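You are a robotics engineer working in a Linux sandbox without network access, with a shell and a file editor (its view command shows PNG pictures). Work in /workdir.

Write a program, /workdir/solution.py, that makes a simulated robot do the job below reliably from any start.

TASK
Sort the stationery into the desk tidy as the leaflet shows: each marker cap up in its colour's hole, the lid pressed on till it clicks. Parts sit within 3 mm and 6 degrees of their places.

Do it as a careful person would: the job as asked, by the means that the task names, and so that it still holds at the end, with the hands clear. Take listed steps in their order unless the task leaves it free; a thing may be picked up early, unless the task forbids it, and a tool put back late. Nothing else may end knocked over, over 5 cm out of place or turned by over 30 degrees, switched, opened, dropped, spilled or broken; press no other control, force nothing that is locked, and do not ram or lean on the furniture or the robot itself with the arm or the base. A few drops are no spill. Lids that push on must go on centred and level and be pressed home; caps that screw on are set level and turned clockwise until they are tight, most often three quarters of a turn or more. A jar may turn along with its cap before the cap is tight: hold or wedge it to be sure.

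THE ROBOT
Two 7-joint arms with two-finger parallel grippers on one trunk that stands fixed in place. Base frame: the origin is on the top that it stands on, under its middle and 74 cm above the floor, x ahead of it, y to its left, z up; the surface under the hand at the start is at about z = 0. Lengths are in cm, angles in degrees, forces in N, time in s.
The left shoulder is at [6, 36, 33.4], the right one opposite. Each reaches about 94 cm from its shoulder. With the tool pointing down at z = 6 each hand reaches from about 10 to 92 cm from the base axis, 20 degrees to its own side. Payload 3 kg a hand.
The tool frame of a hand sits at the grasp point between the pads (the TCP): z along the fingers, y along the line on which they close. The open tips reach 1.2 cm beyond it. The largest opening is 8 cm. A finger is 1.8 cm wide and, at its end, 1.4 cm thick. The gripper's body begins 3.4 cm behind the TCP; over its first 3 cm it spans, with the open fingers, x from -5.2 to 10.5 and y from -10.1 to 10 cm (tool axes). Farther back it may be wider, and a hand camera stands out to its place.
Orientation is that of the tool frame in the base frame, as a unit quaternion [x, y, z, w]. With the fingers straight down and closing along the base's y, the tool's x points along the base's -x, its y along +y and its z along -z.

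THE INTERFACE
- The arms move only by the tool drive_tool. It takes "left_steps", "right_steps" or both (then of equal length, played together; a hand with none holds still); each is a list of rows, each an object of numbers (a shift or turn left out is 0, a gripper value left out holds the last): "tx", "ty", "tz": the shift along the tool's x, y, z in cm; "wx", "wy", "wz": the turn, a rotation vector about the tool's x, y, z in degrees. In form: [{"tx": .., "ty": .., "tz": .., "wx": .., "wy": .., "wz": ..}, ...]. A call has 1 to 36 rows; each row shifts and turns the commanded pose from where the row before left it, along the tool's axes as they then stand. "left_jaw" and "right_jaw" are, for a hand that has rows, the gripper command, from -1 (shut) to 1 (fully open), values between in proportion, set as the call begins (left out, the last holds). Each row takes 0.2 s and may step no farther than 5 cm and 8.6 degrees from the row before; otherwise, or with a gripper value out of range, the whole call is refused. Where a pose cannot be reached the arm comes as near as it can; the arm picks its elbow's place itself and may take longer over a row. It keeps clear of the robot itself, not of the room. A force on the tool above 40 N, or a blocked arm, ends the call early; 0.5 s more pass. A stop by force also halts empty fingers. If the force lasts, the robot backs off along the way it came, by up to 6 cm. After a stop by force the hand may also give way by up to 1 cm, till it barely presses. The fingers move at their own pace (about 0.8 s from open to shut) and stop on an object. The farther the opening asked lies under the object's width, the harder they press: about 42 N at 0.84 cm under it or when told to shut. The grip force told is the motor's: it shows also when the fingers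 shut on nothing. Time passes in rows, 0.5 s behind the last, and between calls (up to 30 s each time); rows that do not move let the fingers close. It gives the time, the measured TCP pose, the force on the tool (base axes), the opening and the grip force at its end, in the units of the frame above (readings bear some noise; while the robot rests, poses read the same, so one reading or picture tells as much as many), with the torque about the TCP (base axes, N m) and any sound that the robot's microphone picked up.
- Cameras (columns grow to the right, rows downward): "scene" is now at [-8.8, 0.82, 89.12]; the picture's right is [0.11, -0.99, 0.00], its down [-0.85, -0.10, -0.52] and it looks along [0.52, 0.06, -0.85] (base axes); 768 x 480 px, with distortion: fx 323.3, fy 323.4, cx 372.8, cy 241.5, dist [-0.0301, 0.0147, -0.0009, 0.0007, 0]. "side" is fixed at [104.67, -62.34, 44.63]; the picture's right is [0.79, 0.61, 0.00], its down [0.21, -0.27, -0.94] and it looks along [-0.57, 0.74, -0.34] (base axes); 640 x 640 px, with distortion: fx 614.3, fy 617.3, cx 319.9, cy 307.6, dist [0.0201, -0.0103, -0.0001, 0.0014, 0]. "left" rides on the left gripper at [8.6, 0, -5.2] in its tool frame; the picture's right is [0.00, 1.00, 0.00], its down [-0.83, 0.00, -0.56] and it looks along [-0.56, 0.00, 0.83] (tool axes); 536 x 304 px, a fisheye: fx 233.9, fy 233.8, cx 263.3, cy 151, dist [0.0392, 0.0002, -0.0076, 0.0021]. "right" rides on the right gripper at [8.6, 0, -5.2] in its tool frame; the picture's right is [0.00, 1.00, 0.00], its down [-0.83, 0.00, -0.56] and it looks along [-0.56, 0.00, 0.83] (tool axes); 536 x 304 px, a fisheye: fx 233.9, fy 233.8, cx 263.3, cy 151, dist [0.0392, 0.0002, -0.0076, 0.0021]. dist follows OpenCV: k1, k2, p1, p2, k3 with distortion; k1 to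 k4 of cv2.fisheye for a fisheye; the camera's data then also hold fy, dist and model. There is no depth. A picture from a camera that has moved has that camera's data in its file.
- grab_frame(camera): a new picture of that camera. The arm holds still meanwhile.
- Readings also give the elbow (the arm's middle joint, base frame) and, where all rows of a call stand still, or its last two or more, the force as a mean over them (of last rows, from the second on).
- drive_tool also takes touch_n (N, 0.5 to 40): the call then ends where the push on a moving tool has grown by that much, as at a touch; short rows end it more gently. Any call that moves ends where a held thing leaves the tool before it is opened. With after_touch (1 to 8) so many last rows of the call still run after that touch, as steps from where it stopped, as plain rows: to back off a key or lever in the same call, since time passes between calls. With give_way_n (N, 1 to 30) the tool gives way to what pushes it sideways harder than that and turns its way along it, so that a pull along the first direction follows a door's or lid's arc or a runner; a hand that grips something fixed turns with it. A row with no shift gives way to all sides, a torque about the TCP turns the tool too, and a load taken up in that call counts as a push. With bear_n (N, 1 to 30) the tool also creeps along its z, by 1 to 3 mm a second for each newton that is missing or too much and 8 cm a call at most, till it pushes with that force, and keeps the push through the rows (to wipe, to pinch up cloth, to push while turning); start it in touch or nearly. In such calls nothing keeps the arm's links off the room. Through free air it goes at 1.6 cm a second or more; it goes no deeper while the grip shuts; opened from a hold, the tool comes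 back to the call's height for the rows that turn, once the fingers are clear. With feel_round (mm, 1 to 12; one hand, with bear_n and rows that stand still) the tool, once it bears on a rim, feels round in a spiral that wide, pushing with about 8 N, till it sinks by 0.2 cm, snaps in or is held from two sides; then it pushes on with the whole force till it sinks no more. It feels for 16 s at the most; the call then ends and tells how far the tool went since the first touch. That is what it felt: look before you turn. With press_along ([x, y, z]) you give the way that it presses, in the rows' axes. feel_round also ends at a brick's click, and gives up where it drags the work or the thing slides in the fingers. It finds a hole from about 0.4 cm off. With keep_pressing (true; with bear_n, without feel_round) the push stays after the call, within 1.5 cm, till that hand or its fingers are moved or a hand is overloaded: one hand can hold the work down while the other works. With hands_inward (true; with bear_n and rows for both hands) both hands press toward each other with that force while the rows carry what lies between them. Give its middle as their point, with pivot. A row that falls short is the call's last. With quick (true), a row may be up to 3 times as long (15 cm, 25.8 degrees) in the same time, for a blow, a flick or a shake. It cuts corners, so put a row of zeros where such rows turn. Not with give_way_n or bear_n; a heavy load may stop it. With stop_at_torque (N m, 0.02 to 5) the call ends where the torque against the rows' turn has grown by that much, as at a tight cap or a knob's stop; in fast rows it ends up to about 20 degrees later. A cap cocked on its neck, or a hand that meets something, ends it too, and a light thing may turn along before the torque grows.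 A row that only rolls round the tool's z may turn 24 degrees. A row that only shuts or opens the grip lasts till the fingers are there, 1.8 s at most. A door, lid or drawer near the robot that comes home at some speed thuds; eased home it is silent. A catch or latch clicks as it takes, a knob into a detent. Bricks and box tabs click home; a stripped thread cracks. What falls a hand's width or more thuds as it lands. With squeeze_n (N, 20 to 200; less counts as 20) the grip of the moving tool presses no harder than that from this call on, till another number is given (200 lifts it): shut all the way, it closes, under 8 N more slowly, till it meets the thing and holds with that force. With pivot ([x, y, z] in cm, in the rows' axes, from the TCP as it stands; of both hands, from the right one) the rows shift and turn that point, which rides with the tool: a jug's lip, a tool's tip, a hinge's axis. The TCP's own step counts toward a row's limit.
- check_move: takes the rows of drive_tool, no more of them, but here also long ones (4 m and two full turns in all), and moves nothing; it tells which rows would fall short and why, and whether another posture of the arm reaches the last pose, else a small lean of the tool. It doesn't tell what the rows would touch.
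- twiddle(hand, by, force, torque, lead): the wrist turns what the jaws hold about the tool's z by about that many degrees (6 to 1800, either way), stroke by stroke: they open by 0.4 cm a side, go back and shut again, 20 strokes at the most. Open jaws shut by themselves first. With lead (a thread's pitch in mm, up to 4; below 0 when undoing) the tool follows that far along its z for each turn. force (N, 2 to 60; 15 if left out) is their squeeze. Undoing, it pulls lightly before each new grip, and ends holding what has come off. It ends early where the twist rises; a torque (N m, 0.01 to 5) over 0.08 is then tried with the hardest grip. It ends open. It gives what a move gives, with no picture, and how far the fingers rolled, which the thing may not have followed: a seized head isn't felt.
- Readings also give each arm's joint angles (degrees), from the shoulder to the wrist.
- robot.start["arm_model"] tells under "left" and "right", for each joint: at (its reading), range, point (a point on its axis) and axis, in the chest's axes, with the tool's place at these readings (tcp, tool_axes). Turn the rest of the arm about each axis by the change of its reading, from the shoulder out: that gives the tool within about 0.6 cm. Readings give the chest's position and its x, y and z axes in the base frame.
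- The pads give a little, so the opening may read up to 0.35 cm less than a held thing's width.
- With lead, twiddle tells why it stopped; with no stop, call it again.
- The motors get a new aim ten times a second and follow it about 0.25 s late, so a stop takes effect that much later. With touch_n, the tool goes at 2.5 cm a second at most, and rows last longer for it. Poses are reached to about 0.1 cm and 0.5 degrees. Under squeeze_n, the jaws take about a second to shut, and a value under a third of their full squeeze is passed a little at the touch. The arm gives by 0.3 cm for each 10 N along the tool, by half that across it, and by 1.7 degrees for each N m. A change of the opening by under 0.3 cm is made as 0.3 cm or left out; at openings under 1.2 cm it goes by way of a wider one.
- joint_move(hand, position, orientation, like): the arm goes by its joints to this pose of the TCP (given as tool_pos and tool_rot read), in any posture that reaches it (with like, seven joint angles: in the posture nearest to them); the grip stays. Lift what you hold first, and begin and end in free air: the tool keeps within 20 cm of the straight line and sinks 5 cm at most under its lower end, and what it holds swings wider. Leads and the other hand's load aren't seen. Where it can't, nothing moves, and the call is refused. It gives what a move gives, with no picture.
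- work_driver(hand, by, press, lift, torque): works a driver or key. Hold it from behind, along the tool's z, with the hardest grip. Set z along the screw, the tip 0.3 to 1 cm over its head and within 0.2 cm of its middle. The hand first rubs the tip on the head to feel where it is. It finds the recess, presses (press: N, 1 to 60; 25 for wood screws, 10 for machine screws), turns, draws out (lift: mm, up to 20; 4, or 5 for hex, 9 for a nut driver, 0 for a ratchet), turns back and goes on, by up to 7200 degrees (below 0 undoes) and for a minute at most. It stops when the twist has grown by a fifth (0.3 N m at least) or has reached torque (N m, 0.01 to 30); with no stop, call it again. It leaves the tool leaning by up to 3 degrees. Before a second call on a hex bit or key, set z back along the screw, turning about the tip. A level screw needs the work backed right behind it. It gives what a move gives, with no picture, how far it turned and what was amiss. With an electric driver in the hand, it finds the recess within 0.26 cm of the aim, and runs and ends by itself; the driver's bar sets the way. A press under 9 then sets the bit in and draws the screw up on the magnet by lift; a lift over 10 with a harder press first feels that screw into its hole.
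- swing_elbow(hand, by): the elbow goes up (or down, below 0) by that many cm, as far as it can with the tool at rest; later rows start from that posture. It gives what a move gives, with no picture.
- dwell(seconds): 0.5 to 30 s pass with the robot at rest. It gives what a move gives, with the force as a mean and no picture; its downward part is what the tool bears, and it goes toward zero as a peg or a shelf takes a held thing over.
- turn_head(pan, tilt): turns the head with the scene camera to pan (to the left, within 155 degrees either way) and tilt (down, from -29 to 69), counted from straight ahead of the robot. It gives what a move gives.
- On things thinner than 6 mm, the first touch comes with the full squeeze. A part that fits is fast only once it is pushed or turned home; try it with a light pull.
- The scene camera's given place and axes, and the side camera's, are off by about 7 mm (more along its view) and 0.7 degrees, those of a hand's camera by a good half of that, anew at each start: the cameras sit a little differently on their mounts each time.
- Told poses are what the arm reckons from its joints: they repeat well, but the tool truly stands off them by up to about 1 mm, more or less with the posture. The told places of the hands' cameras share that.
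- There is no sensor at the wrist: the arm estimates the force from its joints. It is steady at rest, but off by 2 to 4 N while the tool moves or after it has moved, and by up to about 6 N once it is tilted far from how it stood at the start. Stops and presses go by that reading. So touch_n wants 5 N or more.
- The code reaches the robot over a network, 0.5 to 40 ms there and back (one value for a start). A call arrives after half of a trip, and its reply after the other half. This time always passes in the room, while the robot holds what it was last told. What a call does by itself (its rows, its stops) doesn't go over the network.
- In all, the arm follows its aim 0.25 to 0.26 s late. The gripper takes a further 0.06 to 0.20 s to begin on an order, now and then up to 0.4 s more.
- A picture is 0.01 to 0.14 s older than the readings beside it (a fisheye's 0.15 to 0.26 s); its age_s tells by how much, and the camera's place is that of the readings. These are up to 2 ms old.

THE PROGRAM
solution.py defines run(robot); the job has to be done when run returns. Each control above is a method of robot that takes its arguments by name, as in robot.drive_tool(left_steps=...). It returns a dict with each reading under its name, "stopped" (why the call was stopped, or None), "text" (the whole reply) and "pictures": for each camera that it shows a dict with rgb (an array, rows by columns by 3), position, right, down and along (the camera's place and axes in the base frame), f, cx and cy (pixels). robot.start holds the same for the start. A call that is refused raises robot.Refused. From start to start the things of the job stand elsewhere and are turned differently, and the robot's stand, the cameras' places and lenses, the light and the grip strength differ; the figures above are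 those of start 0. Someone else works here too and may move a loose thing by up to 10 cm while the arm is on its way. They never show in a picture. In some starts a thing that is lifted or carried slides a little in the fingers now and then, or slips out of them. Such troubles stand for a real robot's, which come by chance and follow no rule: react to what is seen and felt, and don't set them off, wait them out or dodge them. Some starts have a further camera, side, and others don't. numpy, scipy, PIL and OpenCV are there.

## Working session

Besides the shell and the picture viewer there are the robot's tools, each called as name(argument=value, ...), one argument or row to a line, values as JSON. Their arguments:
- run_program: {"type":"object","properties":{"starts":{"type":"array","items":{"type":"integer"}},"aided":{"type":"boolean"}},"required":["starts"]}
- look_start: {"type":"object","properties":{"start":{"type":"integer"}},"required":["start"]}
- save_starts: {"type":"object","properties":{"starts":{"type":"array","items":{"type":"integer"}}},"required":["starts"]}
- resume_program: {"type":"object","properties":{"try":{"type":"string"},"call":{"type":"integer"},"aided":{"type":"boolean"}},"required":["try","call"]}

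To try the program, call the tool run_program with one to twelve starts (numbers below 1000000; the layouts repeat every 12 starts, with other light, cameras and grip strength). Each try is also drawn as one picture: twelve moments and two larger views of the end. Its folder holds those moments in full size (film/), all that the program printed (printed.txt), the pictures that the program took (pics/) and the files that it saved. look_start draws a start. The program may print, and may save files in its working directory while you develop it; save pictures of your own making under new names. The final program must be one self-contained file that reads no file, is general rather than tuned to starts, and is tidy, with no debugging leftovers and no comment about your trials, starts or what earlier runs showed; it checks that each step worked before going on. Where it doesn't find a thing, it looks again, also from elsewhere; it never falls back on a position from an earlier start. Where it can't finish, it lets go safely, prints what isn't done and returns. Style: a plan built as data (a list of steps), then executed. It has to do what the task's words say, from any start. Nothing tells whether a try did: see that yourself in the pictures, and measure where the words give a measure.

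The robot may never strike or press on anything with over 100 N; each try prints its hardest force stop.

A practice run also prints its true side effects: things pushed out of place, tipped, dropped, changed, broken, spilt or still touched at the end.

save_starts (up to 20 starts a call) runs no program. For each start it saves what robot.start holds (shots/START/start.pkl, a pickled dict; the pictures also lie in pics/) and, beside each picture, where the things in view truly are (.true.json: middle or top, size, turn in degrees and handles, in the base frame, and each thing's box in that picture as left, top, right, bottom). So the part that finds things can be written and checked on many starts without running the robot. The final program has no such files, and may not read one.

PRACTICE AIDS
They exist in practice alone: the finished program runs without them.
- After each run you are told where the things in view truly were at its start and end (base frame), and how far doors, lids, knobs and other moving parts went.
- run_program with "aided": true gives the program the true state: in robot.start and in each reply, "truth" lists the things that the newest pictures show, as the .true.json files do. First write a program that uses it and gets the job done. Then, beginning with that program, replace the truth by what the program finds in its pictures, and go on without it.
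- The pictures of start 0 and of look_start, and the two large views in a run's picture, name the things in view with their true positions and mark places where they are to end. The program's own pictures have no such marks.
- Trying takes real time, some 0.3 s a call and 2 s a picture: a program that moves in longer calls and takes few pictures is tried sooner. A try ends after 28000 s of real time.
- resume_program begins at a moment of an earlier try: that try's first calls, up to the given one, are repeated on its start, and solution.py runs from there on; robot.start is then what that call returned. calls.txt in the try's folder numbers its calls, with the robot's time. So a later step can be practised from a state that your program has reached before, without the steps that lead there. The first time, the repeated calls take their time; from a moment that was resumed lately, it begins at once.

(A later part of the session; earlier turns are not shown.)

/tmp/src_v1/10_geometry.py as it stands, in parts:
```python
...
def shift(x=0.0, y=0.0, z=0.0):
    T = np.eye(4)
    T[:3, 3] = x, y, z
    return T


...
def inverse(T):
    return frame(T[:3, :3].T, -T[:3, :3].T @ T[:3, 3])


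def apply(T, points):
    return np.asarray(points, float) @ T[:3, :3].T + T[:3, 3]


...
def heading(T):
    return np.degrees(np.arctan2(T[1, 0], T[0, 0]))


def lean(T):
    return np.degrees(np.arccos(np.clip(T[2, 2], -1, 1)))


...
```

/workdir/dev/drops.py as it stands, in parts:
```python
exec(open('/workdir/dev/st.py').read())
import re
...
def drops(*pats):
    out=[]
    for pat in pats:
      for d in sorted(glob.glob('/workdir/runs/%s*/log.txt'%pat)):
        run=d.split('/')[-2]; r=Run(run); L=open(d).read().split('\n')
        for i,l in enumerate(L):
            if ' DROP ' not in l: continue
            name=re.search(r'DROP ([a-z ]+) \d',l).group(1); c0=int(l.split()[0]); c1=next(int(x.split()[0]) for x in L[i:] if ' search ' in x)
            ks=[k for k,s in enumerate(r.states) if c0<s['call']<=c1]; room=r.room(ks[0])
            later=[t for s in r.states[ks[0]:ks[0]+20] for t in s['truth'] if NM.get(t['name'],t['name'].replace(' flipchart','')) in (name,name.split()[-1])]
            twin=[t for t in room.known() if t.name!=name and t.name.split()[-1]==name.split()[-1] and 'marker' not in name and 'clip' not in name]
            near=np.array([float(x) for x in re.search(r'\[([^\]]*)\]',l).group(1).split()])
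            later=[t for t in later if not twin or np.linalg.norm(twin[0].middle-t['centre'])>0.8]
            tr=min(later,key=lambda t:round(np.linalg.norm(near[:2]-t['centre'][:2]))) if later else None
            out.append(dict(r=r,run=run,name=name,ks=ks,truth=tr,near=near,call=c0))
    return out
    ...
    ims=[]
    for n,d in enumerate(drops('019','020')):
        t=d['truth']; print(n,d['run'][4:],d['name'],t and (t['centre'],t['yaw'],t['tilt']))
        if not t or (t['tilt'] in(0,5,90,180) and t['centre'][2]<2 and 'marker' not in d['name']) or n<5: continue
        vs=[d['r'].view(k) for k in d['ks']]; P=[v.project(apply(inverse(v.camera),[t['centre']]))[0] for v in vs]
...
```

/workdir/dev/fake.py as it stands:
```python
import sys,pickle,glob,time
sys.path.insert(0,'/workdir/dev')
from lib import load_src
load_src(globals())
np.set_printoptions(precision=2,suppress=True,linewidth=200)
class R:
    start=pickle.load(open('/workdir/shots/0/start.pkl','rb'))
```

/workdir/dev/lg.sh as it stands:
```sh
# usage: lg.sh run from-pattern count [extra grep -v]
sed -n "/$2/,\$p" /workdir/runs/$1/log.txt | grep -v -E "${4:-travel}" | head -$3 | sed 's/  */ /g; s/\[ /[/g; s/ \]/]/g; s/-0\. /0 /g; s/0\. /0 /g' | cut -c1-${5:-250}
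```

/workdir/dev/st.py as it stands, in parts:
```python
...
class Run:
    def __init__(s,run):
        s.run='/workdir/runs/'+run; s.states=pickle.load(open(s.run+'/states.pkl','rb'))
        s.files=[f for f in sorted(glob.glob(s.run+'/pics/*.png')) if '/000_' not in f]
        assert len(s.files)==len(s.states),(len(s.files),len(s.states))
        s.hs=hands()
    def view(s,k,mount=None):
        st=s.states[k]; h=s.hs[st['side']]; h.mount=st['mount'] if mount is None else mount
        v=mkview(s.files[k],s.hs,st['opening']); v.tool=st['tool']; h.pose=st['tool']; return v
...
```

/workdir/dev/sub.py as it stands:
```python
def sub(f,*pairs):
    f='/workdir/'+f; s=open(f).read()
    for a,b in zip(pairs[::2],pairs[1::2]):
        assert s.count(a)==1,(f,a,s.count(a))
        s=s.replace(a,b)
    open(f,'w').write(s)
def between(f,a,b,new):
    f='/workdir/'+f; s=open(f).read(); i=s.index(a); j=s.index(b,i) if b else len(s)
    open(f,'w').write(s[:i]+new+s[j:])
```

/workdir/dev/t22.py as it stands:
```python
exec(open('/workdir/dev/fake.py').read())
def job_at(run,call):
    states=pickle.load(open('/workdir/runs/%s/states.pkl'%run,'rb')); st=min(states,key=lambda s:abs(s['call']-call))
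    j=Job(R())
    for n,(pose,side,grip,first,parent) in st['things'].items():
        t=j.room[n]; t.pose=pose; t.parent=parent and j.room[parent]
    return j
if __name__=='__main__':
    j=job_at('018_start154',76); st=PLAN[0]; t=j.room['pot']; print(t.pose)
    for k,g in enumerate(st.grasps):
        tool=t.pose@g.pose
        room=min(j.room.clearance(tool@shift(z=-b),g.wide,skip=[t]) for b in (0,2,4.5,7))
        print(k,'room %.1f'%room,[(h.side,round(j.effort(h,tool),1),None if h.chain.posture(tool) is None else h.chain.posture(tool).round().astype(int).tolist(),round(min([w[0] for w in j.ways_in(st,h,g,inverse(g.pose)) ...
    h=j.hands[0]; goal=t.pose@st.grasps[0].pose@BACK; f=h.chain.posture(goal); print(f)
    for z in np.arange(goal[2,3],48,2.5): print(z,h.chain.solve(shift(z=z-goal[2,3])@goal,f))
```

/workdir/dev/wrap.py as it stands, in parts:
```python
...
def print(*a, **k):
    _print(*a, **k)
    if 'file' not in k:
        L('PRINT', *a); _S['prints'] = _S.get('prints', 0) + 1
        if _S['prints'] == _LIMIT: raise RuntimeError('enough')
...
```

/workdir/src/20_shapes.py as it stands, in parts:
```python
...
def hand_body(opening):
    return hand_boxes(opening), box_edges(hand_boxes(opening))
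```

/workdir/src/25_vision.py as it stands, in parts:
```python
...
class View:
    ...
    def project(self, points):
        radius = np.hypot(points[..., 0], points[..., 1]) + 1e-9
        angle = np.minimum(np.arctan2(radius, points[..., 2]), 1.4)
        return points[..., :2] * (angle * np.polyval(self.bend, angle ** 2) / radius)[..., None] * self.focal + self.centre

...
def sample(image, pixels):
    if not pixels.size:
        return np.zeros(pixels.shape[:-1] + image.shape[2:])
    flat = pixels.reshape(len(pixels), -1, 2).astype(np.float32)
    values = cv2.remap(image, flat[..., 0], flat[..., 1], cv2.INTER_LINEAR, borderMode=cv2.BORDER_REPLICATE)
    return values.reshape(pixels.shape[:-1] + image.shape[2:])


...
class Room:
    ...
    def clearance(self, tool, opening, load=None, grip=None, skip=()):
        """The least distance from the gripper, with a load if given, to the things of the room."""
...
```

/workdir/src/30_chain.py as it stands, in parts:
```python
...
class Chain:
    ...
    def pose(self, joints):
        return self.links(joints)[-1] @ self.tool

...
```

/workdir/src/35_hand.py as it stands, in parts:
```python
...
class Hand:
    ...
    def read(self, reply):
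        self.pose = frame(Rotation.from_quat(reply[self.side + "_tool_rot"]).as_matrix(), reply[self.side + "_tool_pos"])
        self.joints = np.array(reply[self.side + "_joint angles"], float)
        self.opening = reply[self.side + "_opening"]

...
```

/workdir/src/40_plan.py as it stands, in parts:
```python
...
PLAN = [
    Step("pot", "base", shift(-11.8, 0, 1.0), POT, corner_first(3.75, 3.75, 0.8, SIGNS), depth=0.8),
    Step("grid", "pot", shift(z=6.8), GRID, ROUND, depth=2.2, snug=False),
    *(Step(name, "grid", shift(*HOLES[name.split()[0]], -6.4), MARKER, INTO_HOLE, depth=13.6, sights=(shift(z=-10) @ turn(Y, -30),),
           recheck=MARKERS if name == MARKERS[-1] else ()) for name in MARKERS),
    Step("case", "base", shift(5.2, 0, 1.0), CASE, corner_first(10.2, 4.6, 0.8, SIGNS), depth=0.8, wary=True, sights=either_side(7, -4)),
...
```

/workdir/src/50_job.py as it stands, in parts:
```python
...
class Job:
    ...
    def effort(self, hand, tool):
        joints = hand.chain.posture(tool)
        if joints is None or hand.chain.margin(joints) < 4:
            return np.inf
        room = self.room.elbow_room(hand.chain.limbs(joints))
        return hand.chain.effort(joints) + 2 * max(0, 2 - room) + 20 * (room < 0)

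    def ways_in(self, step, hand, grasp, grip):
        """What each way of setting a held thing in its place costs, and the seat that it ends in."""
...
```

View /tmp/m.jpg

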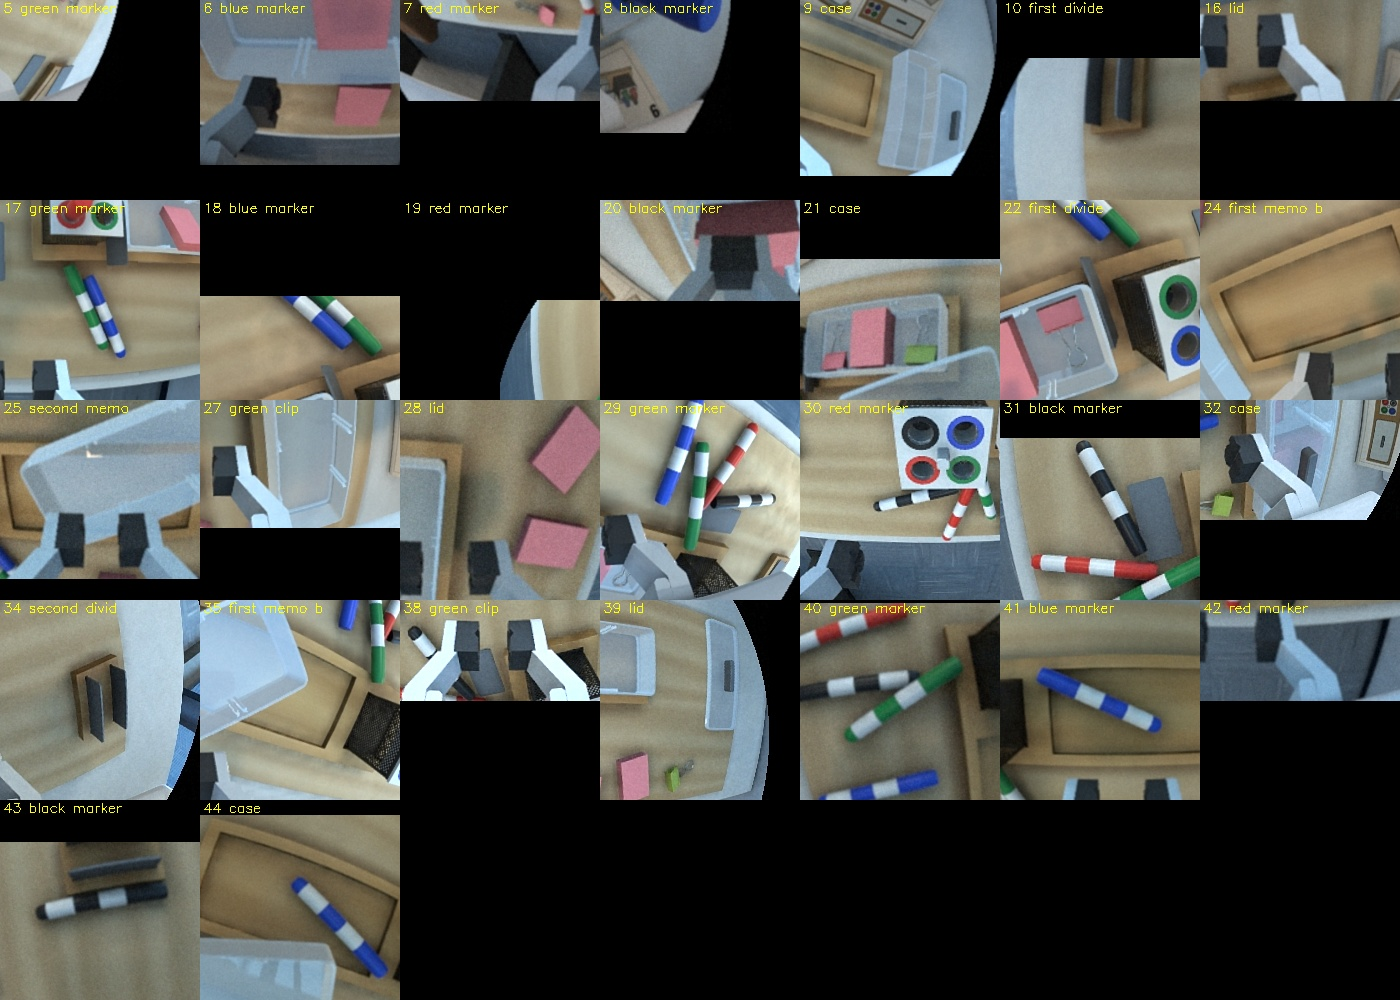

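```bash
cd /workdir && python3 - <<'E'
exec(open('dev/sub.py').read())
sub('dev/st.py',"sorted(glob.glob(s.run+'/pics/*.png'))","sorted(glob.glob(s.run+'/pics/*.png'),key=lambda f:int(os.path.basename(f).split('_')[0]))")
sub('dev/drops.py',"""            later=[t for t in later if not twin or np.linalg.norm(twin[0].middle-t['centre'])>0.8]
            tr=min(later,key=lambda t:round(np.linalg.norm(near[:2]-t['centre'][:2]))) if later else None""","""            later=[t for t in later if not twin or np.linalg.norm(twin[0].middle-t['centre'])>0.8]
            tr=later[0] if later else None""",
"""    for n,d in enumerate(drops('019','020')):
        t=d['truth']; print(n,d['run'][4:],d['name'],t and (t['centre'],t['yaw'],t['tilt']))
        if not t or (t['tilt'] in(0,5,90,180) and t['centre'][2]<2 and 'marker' not in d['name']) or n<5: continue""",
"""    for n,d in enumerate(drops(*sys.argv[1:])):
        t=d['truth']
        if not t or (t['tilt'] in(0,5,180) and t['centre'][2]<2.4 and n!=12) or n<5: continue
        print(n,d['name'],t['centre'],t['yaw'],t['tilt'])""")
E
python3 dev/drops.py 019 020 | paste - - - | cut -c1-170
```

```text
5 green marker [62.7, 6.1, 1.8] 90.0 90	6 blue marker [60.2, 11.5, 1.8] 101.0 90	7 red marker [62.3, -7.1, 1.8] 94.0 90
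8 black marker [8.5, -23.5, 0.8] 20.0 90	9 case [45.5, 32.3, 4.4] 163.0 10	10 first divider [49.3, -26.7, 2.6] -136.0 90
11 second divider [49.3, -26.8, 2.6] -105.0 90	12 first memo block [60.4, 18.2, 1.8] 83.0 0	17 green marker [58.3, 4.5, 2.7] 108.0 82
18 blue marker [61.0, 5.7, 1.8] -64.0 90	19 red marker [62.8, -7.3, 1.8] 92.0 90	20 black marker [35.2, -17.6, 1.8] -157.0 90
21 case [41.7, 21.4, 5.0] 112.0 0	22 first divider [49.0, 6.0, 4.6] -88.0 21	23 second divider [49.0, 6.0, 4.6] -88.0 21
24 first memo block [47.5, 17.3, 5.2] 90.0 36	25 second memo block [46.6, 17.1, 3.2] 90.0 0	27 green clip [46.7, 25.0, 2.8] 84.0 5
28 lid [55.9, 24.5, 4.9] 106.0 35	29 green marker [58.1, 6.1, 2.7] 114.0 81	30 red marker [60.4, -6.2, 1.8] 73.0 90
31 black marker [60.9, -3.8, 1.8] 20.0 90	32 case [43.9, 26.3, 5.0] 136.0 0	33 first divider [55.9, -0.9, 1.0] -167.0 90
34 second divider [48.0, -24.5, 2.6] -3.0 90	38 green clip [57.8, 24.7, 1.4] 80.0 175	40 green marker [58.3, 1.8, 2.7] -79.0 82
41 blue marker [45.2, 12.4, 3.2] -33.0 86	42 red marker [63.0, -7.1, 1.8] 89.0 90	43 black marker [49.8, -20.2, 1.8] -90.0 90
44 case [36.0, 21.0, 4.0] 108.0 14		
```

View /tmp/m.jpg

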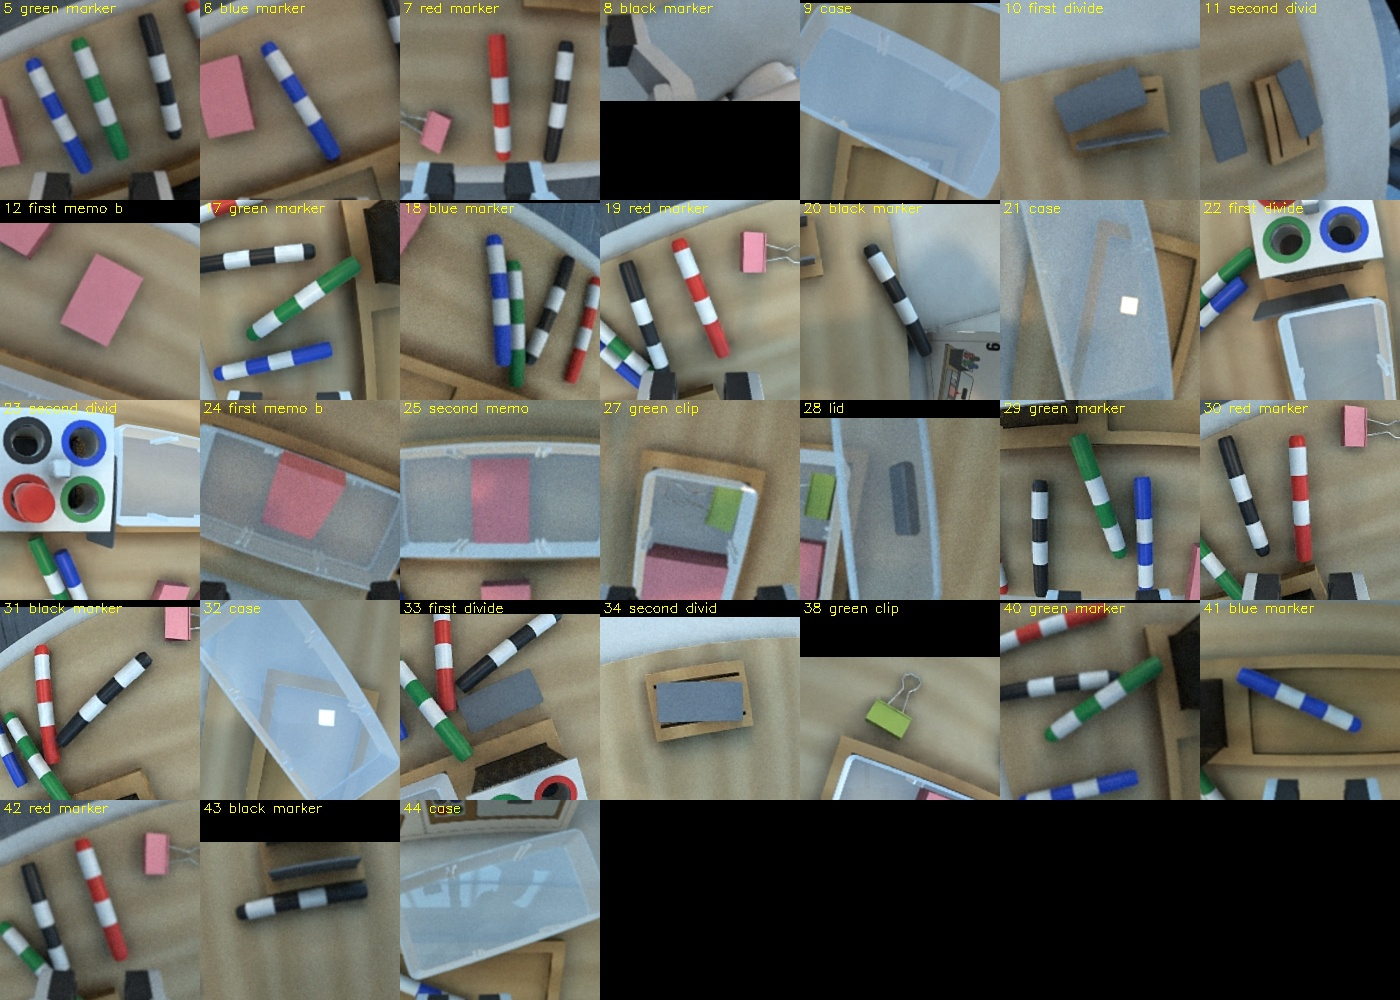

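```bash
cd /workdir && bash dev/lg.sh 020_start154 "DROP first memo" 14 "xxx" 250 | sed 's/\[(.*)\]//' | tail -8; cat > dev/t26.py <<'E'
__name__='x'; exec(open('/workdir/dev/t22.py').read())
def table(j,name,ks=None):
    st=[s for s in PLAN if s.thing==name][0]; t=j.room[name]; print(t.pose[:3,3],heading(t.pose),lean(t.pose))
    for k,g in enumerate(st.grasps):
        if ks and k not in ks: continue
        tool=t.pose@g.pose
        room=min(j.room.clearance(tool@shift(z=-b),g.wide,skip=[t]) for b in (0,2,4.5,7))
        print(k,'room %.1f'%room,'low %.2f'%(apply(tool,hand_body(g.wide)[1])[:,2].min()-apply(t.pose,t.shape.hull)[:,2].min()),[(h.side,float(round(j.effort(h,tool),1)),float(round(min([w[0] for w in j.ways_in(st,h,g,inverse(g.pose))],default=99),1))) for h in j.hands])
table(job_at('020_start160',1005),'green clip')
table(job_at('020_start154',967),'first memo block',[0,1])
table(job_at('020_start160',285),'red marker',[0,1,15])
E
python3 dev/t26.py
python3 - <<'E'
__name__='x'; exec(open('/workdir/dev/drops.py').read())
for d in drops('020'):
    if 'divider' in d['name'] and d['truth']['tilt']==90:
        for k in d['ks']:
            v=d['r'].view(k); p=v.project(apply(inverse(v.camera),[d['truth']['centre']])); print(sample(v.tints,p)[0],end=' ')
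        print()
E
```

```text
 950 1578.7 travel left [53.27 15.91 17.43] via 17 [15 14 13 123 -24 59 -36] dev 6 elbow 9.1
 954 1584.3 travel left [52.24 16.53 17.43] via 17 [8 4 14 144 -45 21 -97] dev 8 elbow 10.3
 955 1584.3 search first memo block True [60.49 18.09 0.79] y82.5 l1.6  TRUE d[0.09 -0.09 -0.16] dy-0.5 tilt0
 955 1584.3 choose first memo block left 0 [12. 35. 6. 120 -7. 26. -164.]
 959 1594.1 travel left [60.46 18.13 9.95] via 17 [-2 27 20 122 -16 34 -158] dev 13 elbow 9.9
 960 1594.1 search first memo block True [60.47 18.18 0.9] y82.4 l0.0  TRUE d[0.07 -0.02 -0.05] dy-0.6 tilt0
 960 1594.1 approach [60.47 18.18 0.9] y82.4 l0.0 [0 0 0 0 0 0.] TRUE d[0.07 -0.02 -0.05] dy-0.6 tilt0
 968 1606.4 jaws 0 5.04 [60.48 18.16 2.94]
[57.64 24.79  0.9 ] -99.86786268345159 0.01287249608990358
0 room -0.5 low 0.30 [('left', 3.6, 7.9), ('right', 8.0, 10.1)]
1 room -0.5 low 0.30 [('left', 4.3, 7.5), ('right', 7.3, 11.2)]
2 room -1.0 low -0.00 [('left', 1.0, 8.8), ('right', 8.1, 10.6)]
3 room -1.0 low -0.00 [('left', 1.9, 7.5), ('right', 5.3, 10.8)]
4 room -0.4 low 0.55 [('left', 1.0, 4.4), ('right', inf, 6.1)]
5 room -0.4 low 0.55 [('left', 1.8, 3.0), ('right', inf, 6.0)]
[60.46 18.13  0.9 ] 82.55374087571347 0.010971942739320815
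0 room 3.3 low 0.85 [('left', 1.6, 1.9), ('right', 2.1, 2.1)]
1 room 0.4 low 0.85 [('left', 1.0, 1.9), ('right', 2.2, 2.1)]
[66.81 -8.16  1.75] 72.87724226167971 89.9968019900454
0 room -1.4 low 0.01 [('left', 27.2, 9.0), ('right', 27.3, 3.7)]
1 room -1.5 low -1.08 [('left', 26.8, 9.0), ('right', 5.4, 3.7)]
15 room -0.2 low -1.08 [('left', 26.1, 9.0), ('right', 26.8, 3.7)]
[-0.24  0.3  -0.25] [-0.19  0.31 -0.19] [-0.23  0.3  -0.23] 
[-0.2   0.28 -0.1 ] [ 0.05 -0.12 -0.03] [-0.22  0.31 -0.16] 
[-0.14  0.25 -0.29] [-0.15  0.26 -0.21] [-0.17  0.26 -0.23] 
[-0.22  0.31 -0.18] [-0.23  0.28 -0.16] [-0.26  0.31 -0.23] 
```

```bash
cd /workdir && wc -l src/*.py && cat src/00_head.py src/10_geometry.py src/20_shapes.py
```

```text
   16 src/00_head.py
  100 src/10_geometry.py
  241 src/20_shapes.py
  473 src/25_vision.py
   74 src/30_chain.py
  105 src/35_hand.py
   98 src/40_plan.py
  432 src/50_job.py
 1539 total
"""Sort the stationery into the desk tidy, in the order of the leaflet.

The hands' cameras find each thing by fitting a model of its edges and colours. Every step of PLAN is looked at,
picked up, lined up over its place, set down and looked at again; what isn't right is done over.
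"""
import contextlib
import copy
import functools
import itertools
from dataclasses import dataclass

import cv2
import numpy as np
from scipy.optimize import linear_sum_assignment
from scipy.spatial.transform import Rotation


# ---------------------------------------------------------------- geometry (cm, degrees)

X, Y, Z = np.eye(3)


def unit(v):
    v = np.asarray(v, float)
    return v / (np.linalg.norm(v, axis=-1, keepdims=True) + 1e-12)


def shift(x=0.0, y=0.0, z=0.0):
    T = np.eye(4)
    T[:3, 3] = x, y, z
    return T


def turn(axis, degrees):
    T = np.eye(4)
    T[:3, :3] = cv2.Rodrigues(np.radians(degrees) * np.asarray(axis, float))[0]
    return T


DOWN = turn(Y, 180)


def frame(rotation, position):
    T = np.eye(4)
    T[:3, :3], T[:3, 3] = rotation, position
    return T


def inverse(T):
    return frame(T[:3, :3].T, -T[:3, :3].T @ T[:3, 3])


def apply(T, points):
    return np.asarray(points, float) @ T[:3, :3].T + T[:3, 3]


def rotation_vector(R):
    return Rotation.from_matrix(R[:3, :3]).as_rotvec()


def from_twist(twist):
    return frame(cv2.Rodrigues(np.array(twist[3:], float))[0], twist[:3])


def to_twist(T):
    return np.r_[T[:3, 3], rotation_vector(T)]


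def gap(A, B):
    """Distance and angle between two poses."""
    twist = to_twist(inverse(A) @ B)
    return np.linalg.norm(twist[:3]), np.degrees(np.linalg.norm(twist[3:]))


def blend(A, B, share):
    twist = to_twist(inverse(A) @ B)
    return A @ from_twist(twist * share)


def heading(T):
    return np.degrees(np.arctan2(T[1, 0], T[0, 0]))


def lean(T):
    return np.degrees(np.arccos(np.clip(T[2, 2], -1, 1)))


def box(x, y, z):
    """A box as (middle, half size); each extent is a pair, or a half size about zero."""
    span = np.array([(-e, e) if np.isscalar(e) else sorted(e) for e in (x, y, z)], float)
    return np.array([span.mean(1), (span[:, 1] - span[:, 0]) / 2])


def hidden(eye, points, boxes):
    """Which points lie behind one of the boxes, seen from the eye (all in the boxes' frame)."""
    way = points - eye
    way = np.where(np.abs(way) < 1e-9, 1e-9, way)[:, None]
    a = (boxes[:, 0] - boxes[:, 1] - eye) / way
    b = (boxes[:, 0] + boxes[:, 1] - eye) / way
    enter, leave = np.minimum(a, b).max(2), np.maximum(a, b).min(2)
    return ((enter < leave) & (leave > 0) & (enter < 1)).any(1)


def box_distance(points, boxes):
    """Signed distance of each point from the nearest box."""
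    q = np.abs(points[:, None] - boxes[:, 0]) - boxes[:, 1]
    return (np.linalg.norm(np.maximum(q, 0), axis=2) + np.minimum(q.max(2), 0)).min(1)


def box_edges(boxes, step=0.9):
    """Points along the edges of boxes."""
    points = []
    for (middle, half), axis, signs in itertools.product(boxes, range(3), itertools.product((1, -1), repeat=2)):
        along = np.linspace(-1, 1, 2 + int(2 * half[axis] / step))
        points.append(middle + half * np.roll(np.c_[along, np.tile(signs, (len(along), 1))], axis, 1))
    return np.unique(np.vstack(points).round(3), axis=0)
# ---------------------------------------------------------------- what the things look like

CONVEX, OUTLINE, CONCAVE, FLAT, SIDE, BAND = range(6)
BROAD = np.full(3, np.nan)  # the step across a face that is never too narrow to be told from its neighbour
SIGNS = list(itertools.product((1, -1), repeat=2))
COLOURS = ["wood", "brown", "paper", "frost", "white", "black", "pink", "lime", "red", "green", "blue"]


class Shape:
    """The edges, coloured spots and boxes of one kind of thing. Its origin is the middle of its foot."""

    def __init__(self, turns, boxes, hides_itself=False, rests=(shift(),)):
        self.turns, self.hides_itself, self.rests = turns, hides_itself, rests
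        self.spins = [turn(Z, 360 / turns * k) for k in range(turns)]
        self.boxes = np.array(boxes)
        self.hull = box_edges(self.boxes)
        low, high = self.hull.min(0), self.hull.max(0)
        self.middle, self.half = (low + high) / 2, (high - low) / 2
        self.edges, self.spots = np.zeros((0, 20)), np.zeros((0, 7))

    def joined(self, parts):
        """This shape with others in it, each given with its pose, as one."""
        whole = copy.copy(self)
        whole.hides_itself = self.hides_itself or bool(parts)
        for shape, pose in parts:
            ways = (shape.edges[:, 3:18].reshape(-1, 5, 3) @ pose[:3, :3].T).reshape(-1, 15)
            boxes = np.stack([apply(pose, shape.boxes[:, 0]), shape.boxes[:, 1] @ np.abs(pose[:3, :3]).T], 1)
            whole.edges = np.vstack([whole.edges, np.c_[apply(pose, shape.edges[:, :3]), ways, shape.edges[:, 18:]]])
            whole.boxes = np.vstack([whole.boxes, boxes])
        return whole

    def edge(self, point, way, one, other, kind, radius=0.0):
        """A point of an edge between two faces, each given as (normal, step across the face)."""
        self.edges = np.vstack([self.edges, np.r_[point, unit(way), unit(one[0]), one[1], unit(other[0]), other[1], kind, radius]])

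    def line(self, a, b, one, other, kind=CONVEX, trim=0.3, radius=0.0, step=0.35):
        a, way = np.array(a, float), np.subtract(b, a)
        length = np.linalg.norm(way)
        count = max(1, int((length - 2 * trim) / max(step, length / 30)))
        for along in trim + (np.arange(count) + 0.5) / count * (length - 2 * trim):
            self.edge(a + way * along / length, way, one, other, kind, radius)

    def rim(self, x, half_x, half_y, z, top, side, kind=CONVEX, out=1, up=1, trim=0.3):
        """A level rectangle of edges, between a face that looks up or down and walls that look out or in."""
        sense = 1 if kind == CONCAVE else -1
        for way, across, along in ((X, half_x, half_y), (-X, half_x, half_y), (Y, half_y, half_x), (-Y, half_y, half_x)):
            middle, half = np.array([x, 0, z]) + way * across, np.cross(Z, way) * along
            faces = (Z * up, sense * out * way * top), (out * way, sense * up * Z * side)
            self.line(middle - half, middle + half, *faces, kind, min(trim, 0.8 * along))

    def uprights(self, half_x, half_y, low, high, kind=CONVEX):
        for a, b in SIGNS:
            faces = (a * X, -2 * b * half_y * Y), (b * Y, -2 * a * half_x * X)
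            self.line([a * half_x, b * half_y, low], [a * half_x, b * half_y, high], *faces, kind)

    def block(self, half_x, half_y, low, high, top=9.0):
        self.rim(0, half_x, half_y, high, min(top, 2 * half_x, 2 * half_y), high - low)
        self.rim(0, half_x, half_y, low, 2 * min(half_x, half_y), high - low, up=-1)
        if high - low > 1:
            self.uprights(half_x, half_y, low, high)

    def paint(self, colour, xs, ys, zs, normal=Z):
        for point in itertools.product(xs, ys, zs):
            self.spots = np.vstack([self.spots, np.r_[point, normal, COLOURS.index(colour)]])


def walls(x, y, z, inner_x, inner_y):
    """Four boxes round an opening; all extents are pairs."""
    return [box((x[0], inner_x[0]), y, z), box((inner_x[1], x[1]), y, z),
            box(inner_x, (y[0], inner_y[0]), z), box(inner_x, (inner_y[1], y[1]), z)]


def base_shape():
    boxes = walls((-17, -6.5), (-6, 6), (1, 1.8), (-15.7, -7.9), (-3.9, 3.9))
    boxes += walls((-6.5, 17), (-6, 6), (1, 1.8), (-5.1, 15.5), (-4.7, 4.7))
    shape = Shape(1, boxes + [box(17, 6, (0, 1))], hides_itself=True)
    shape.block(17, 6, 0, 1.8, top=1.2)
    for x, half_x, half_y in ((-11.8, 3.9, 3.9), (5.2, 10.3, 4.7)):
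        shape.rim(x, half_x, half_y, 1.8, 1.2, 0.8, out=-1)
        shape.rim(x, half_x, half_y, 1.0, 5, 0.8, CONCAVE, out=-1)
    shape.paint("wood", np.linspace(-15, 15, 7), (-5.3, 5.3), [1.8])
    return shape


def pot_shape():
    boxes = walls((-3.75, 3.75), (-3.75, 3.75), (0, 9), (-3.5, 3.5), (-3.5, 3.5)) + [box(3.5, 3.5, (0, 0.4))]
    shape = Shape(4, boxes, hides_itself=True)
    shape.rim(0, 3.78, 3.78, 8.93, 7, 9, OUTLINE, trim=0.7)
    shape.rim(0, 3.73, 3.73, 0, 7, 9, OUTLINE, up=-1, trim=0.7)
    shape.rim(0, 3.48, 3.48, 8.93, 0.3, 9, out=-1, trim=0.7)
    shape.uprights(3.68, 3.68, 0.5, 8.3, OUTLINE)
    shape.paint("black", (-2, 0, 2), (-2, 0, 2), [0.5])
    shape.paint("black", (-3.5, 3.5), (-3.5, 3.5), (3, 6, 8.5), 0 * Z)
    return shape


HOLES = {"black": (-1.8, 1.8), "blue": (1.8, 1.8), "red": (-1.8, -1.8), "green": (1.8, -1.8)}


def grid_shape():
    shape = Shape(1, [box(3.9, 3.9, (2.2, 2.58)), box(3.25, 3.25, (0, 2.2)), box(0.46, 0.46, (2.58, 4.35))], hides_itself=True)
    shape.block(3.9, 3.9, 2.2, 2.58)
    shape.rim(0, 3.25, 3.25, 0, 6, 2, up=-1, trim=0.8)
    for colour, (x, y) in HOLES.items():
        for count, angle in enumerate(np.radians(np.arange(0, 360, 22.5))):
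            out = np.array([np.cos(angle), np.sin(angle), 0])
            for radius, inside, outside in ((1.5, 0.48, 0.5), (1.02, 1.0, 0.48)):
                shape.edge([x, y, 2.58] + radius * out, np.cross(Z, out), (Z, -inside * out), (Z, outside * out), FLAT)
            if count % 2:
                shape.paint(colour, [x + 1.26 * out[0]], [y + 1.26 * out[1]], [2.6])
    for x, y in ((3.4, 3.4), (3.2, 0), (0, 3.2)):
        shape.paint("white", {x, -x}, {y, -y}, [2.6])
    return shape


def marker_shape(colour):
    boxes = [box(x, y, (0, 13.5)) for x, y in ((0.81, 0.3), (0.6, 0.6), (0.3, 0.81))]
    shape = Shape(16, boxes, rests=[shift(z=0.85) @ turn(X, -90) @ shift(z=-6.75)])
    free = (Z, BROAD), (Z, BROAD)
    for radius in (0.84, -0.84):
        shape.line(0.5 * Z, 12.8 * Z, *free, SIDE, radius=radius)
    for (z, radius, up), angle in itertools.product(((13.49, 0.73, Z), (0.07, 0.62, -Z)), np.radians(np.arange(0, 360, 22.5))):
        out = np.array([np.cos(angle), np.sin(angle), 0])
        shape.edge(z * Z + radius * out, np.cross(Z, out), (up, -out), (out, -up), OUTLINE)
    for z, side in itertools.product((1.19, 4.03, 6.59, 9.15), np.linspace(-0.55, 0.55, 6)):
        shape.edge(z * Z, Z, *free, BAND, side)
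    for out in (X, Y, -X, -Y):
        shape.paint(colour, [0.7 * out[0]], [0.7 * out[1]], (5.0, 5.3, 5.6, 10.2, 10.8, 11.4, 12.0, 12.6), out)
        shape.paint("white", [0.7 * out[0]], [0.7 * out[1]], (2.2, 2.6, 3.0, 7.6, 7.9, 8.3), out)
    shape.paint(colour, (-0.2, 0.2), (-0.2, 0.2), [13.5])
    return shape


def case_shape():
    boxes = walls((-10.2, 10.2), (-4.6, 4.6), (0, 4.6), (-9.95, 9.95), (-4.35, 4.35)) + [box(9.95, 4.35, (0, 0.4))]
    shape = Shape(2, boxes)
    shape.rim(0, 10.21, 4.6, 4.55, 9, 4, OUTLINE, trim=1.2)
    shape.rim(0, 10.19, 4.57, 0, 9, 4, OUTLINE, up=-1, trim=1.2)
    shape.paint("frost", np.linspace(-9, 9, 7), (-3.5, 0, 3.5), [2.3], 0 * Z)
    return shape


def lid_shape():
    shape = Shape(2, [box(10.55, 4.95, (0, 1.1)), box(3, 0.71, (1.1, 2.8))])
    shape.rim(0, 10.58, 4.97, 0.95, 9, 9, OUTLINE, trim=1.3)
    shape.rim(0, 10.58, 4.97, 0, 9, 9, OUTLINE, up=-1, trim=1.3)
    shape.rim(0, 3, 0.71, 2.69, 1.4, 1.5, OUTLINE, trim=0.6)
    shape.rim(0, 3, 0.71, 1.16, 1.4, 1.5, OUTLINE, up=-1, trim=0.6)
    shape.paint("frost", np.linspace(-9.5, 9.5, 7), (-3.8, 3.8), [1.1])
    return shape


def divider_shape():
    """A plate with a light top edge, of which the corners and the part that stands out of the holder are described."""
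    shape = Shape(2, [box(0.1, 4.25, (0, 3.9))], rests=[shift(z=0.5), shift(z=0.1) @ turn(Y, 90) @ shift(z=-1.95)])
    for a, b in SIGNS:
        shape.line([0.11 * a, 0, 3.88], [0.11 * a, 4.24 * b, 3.88], (a * X + 0.25 * Z, BROAD), (a * X, BROAD), trim=0.15)
        shape.line([0.11 * a, 4.24 * b, 1.3], [0.11 * a, 4.24 * b, 3.8], (a * X, BROAD), (b * Y, BROAD), OUTLINE, 0.1)
        for z, up in ((3.88, Z), (0, -Z)):
            shape.edge([0.02 * a, 4.14 * b, z], X, (up, BROAD), (b * Y, BROAD), OUTLINE)
    shape.paint("black", [0], (-3.5, -1.7, 0, 1.7, 3.5), (1.8, 2.5, 3.2), 0 * Z)
    return shape


def memo_shape():
    shape = Shape(2, [box(2.55, 3.8, (0, 1.7))])
    shape.block(2.56, 3.81, 0, 1.69)
    shape.paint("pink", (-1.9, 0, 1.9), np.linspace(-3.1, 3.1, 5), [1.7])
    return shape


def clip_shape(colour):
    """A foldback clip as it lies: the wedge toward -y, the wires toward +y."""
    shape = Shape(1, [box(2.05, (-3.55, -0.95), (0, 1.6)), box(1.0, (-0.95, 3.55), (0, 0.7))])
    ridge, lip, heel = np.array([0, -3.46, 1.65]), np.array([0, -0.92, 0.74]), np.array([0, -3.58, 0])
    slope, half, chin = np.cross(X, lip - ridge), 2.07 * X, lip - 0.3 * Z
    shape.line(ridge - half, ridge + half, (slope, lip - ridge), (-Y, heel - ridge))
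    shape.line(heel - half, heel + half, (-Z, 2 * Y), (-Y, ridge - heel))
    shape.line(lip - half, lip + half, (slope, BROAD), (Y, BROAD), OUTLINE)
    shape.line(chin - half, chin + half, (-Z, BROAD), (Y, BROAD), OUTLINE)
    for side in (1, -1):
        shape.line(ridge + side * half, lip + side * half, (slope, -side * 4 * X), (side * X, -0.7 * Z))
        shape.line(ridge + side * half, heel + side * half, (-Y, -side * 4 * X), (side * X, 1.5 * Y))
        wire = [(0.92, -0.9, 0.6), (0.4, 1.45, 0.4), (0.97, 2.6, 0.3), (0.85, 3.15, 0.25), (0.0, 3.5, 0.2)]
        for a, b in zip(wire, wire[1:]):
            shape.line(np.multiply(a, (side, 1, 1)), np.multiply(b, (side, 1, 1)), (Z, BROAD), (Z, BROAD), FLAT, 0.0)
    for y, z in ((-2.9, 1.45), (-2.2, 1.2), (-1.5, 0.95)):
        shape.paint(colour, (-1.5, -0.5, 0.5, 1.5), [y], [z], 0 * Z)
    return shape


def leaflet_shape():
    """The sheet on its stand, facing +x when upright, with the frames of its print."""
    shape = Shape(1, [box((-3, 0), 21, (0, 29.7))], rests=[shift(z=-0.6) @ turn(Y, -30)])
    for left, right, low, high in ((-21, 21, 0, 29.7), (-10.1, 10.1, 9.7, 18.5), (5.55, 19.4, 2.2, 7.0)):
        corners = [(0, left, low), (0, right, low), (0, right, high), (0, left, high)]
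        for a, b in zip(corners, corners[1:] + corners[:1]):
            across = 3 * unit(np.cross(X, np.subtract(b, a)))
            shape.line(a, b, (X, across), (X, -across), FLAT)
    shape.paint("paper", [0], (-20.5, -9, 3, 13, 20.5), (1.4, 8.5), X)
    shape.paint("brown", [0], (6, 7, 8.5, 9.7), (2.6, 6.6), X)
    return shape


SHAPES = {
    "base": base_shape(), "case": case_shape(), "lid": lid_shape(),
    "pot": pot_shape(), "grid": grid_shape(),
    "first memo block": memo_shape(), "second memo block": memo_shape(),
    **{colour + " marker": marker_shape(colour) for colour in HOLES},
    "pink clip": clip_shape("pink"), "green clip": clip_shape("lime"),
    "first divider": divider_shape(), "second divider": divider_shape(),
    "leaflet": leaflet_shape(), "holder": Shape(2, [box(3.4, 5, (0, 1.6))]),
}


def fingers_shape():
    """The edges of the pads that a hand's own camera sees while its fingers stand wide open."""
    shape = Shape(1, [box(0.9, 5.4, 0.9)])
    edges = [((0.88, 4.15, 0.905), (0.88, 4.85, 0.905)), ((0.88, 4.945, 0.8), (0.88, 4.945, -0.4)),
             ((0.63, 4.85, -0.6), (-0.67, 4.85, -0.6)), ((-0.82, 4.15, -0.635), (-0.82, 4.75, -0.635))]
    for side, ends in itertools.product((1, -1), edges):
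        shape.line(*np.multiply(ends, (1, side, 1)), (X, BROAD), (X, BROAD), FLAT, 0.0, step=0.2)
    return shape


FINGERS = fingers_shape()


def hand_boxes(opening):
    """The gripper in its tool frame: fingers, body and camera."""
    boxes = [box(3.2, 10, (-10, -3.4)), box((-5.3, -3), 2.2, (-8.2, -4.2)), box(5, 5, (-24, -10)),
             box((3, 11), 1.6, (-8.6, -3.9))]
    for side in (1, -1):
        for inner, outer, z in ((0, 1.4, (-0.9, 1.2)), (0.4, 2.0, (-1.6, -0.9)), (0.8, 2.6, (-3.4, -1.6))):
            boxes.append(box(0.95, (side * (opening / 2 + inner), side * (opening / 2 + outer)), z))
    return np.array(boxes)


@functools.cache
def hand_body(opening):
    return hand_boxes(opening), box_edges(hand_boxes(opening))
```

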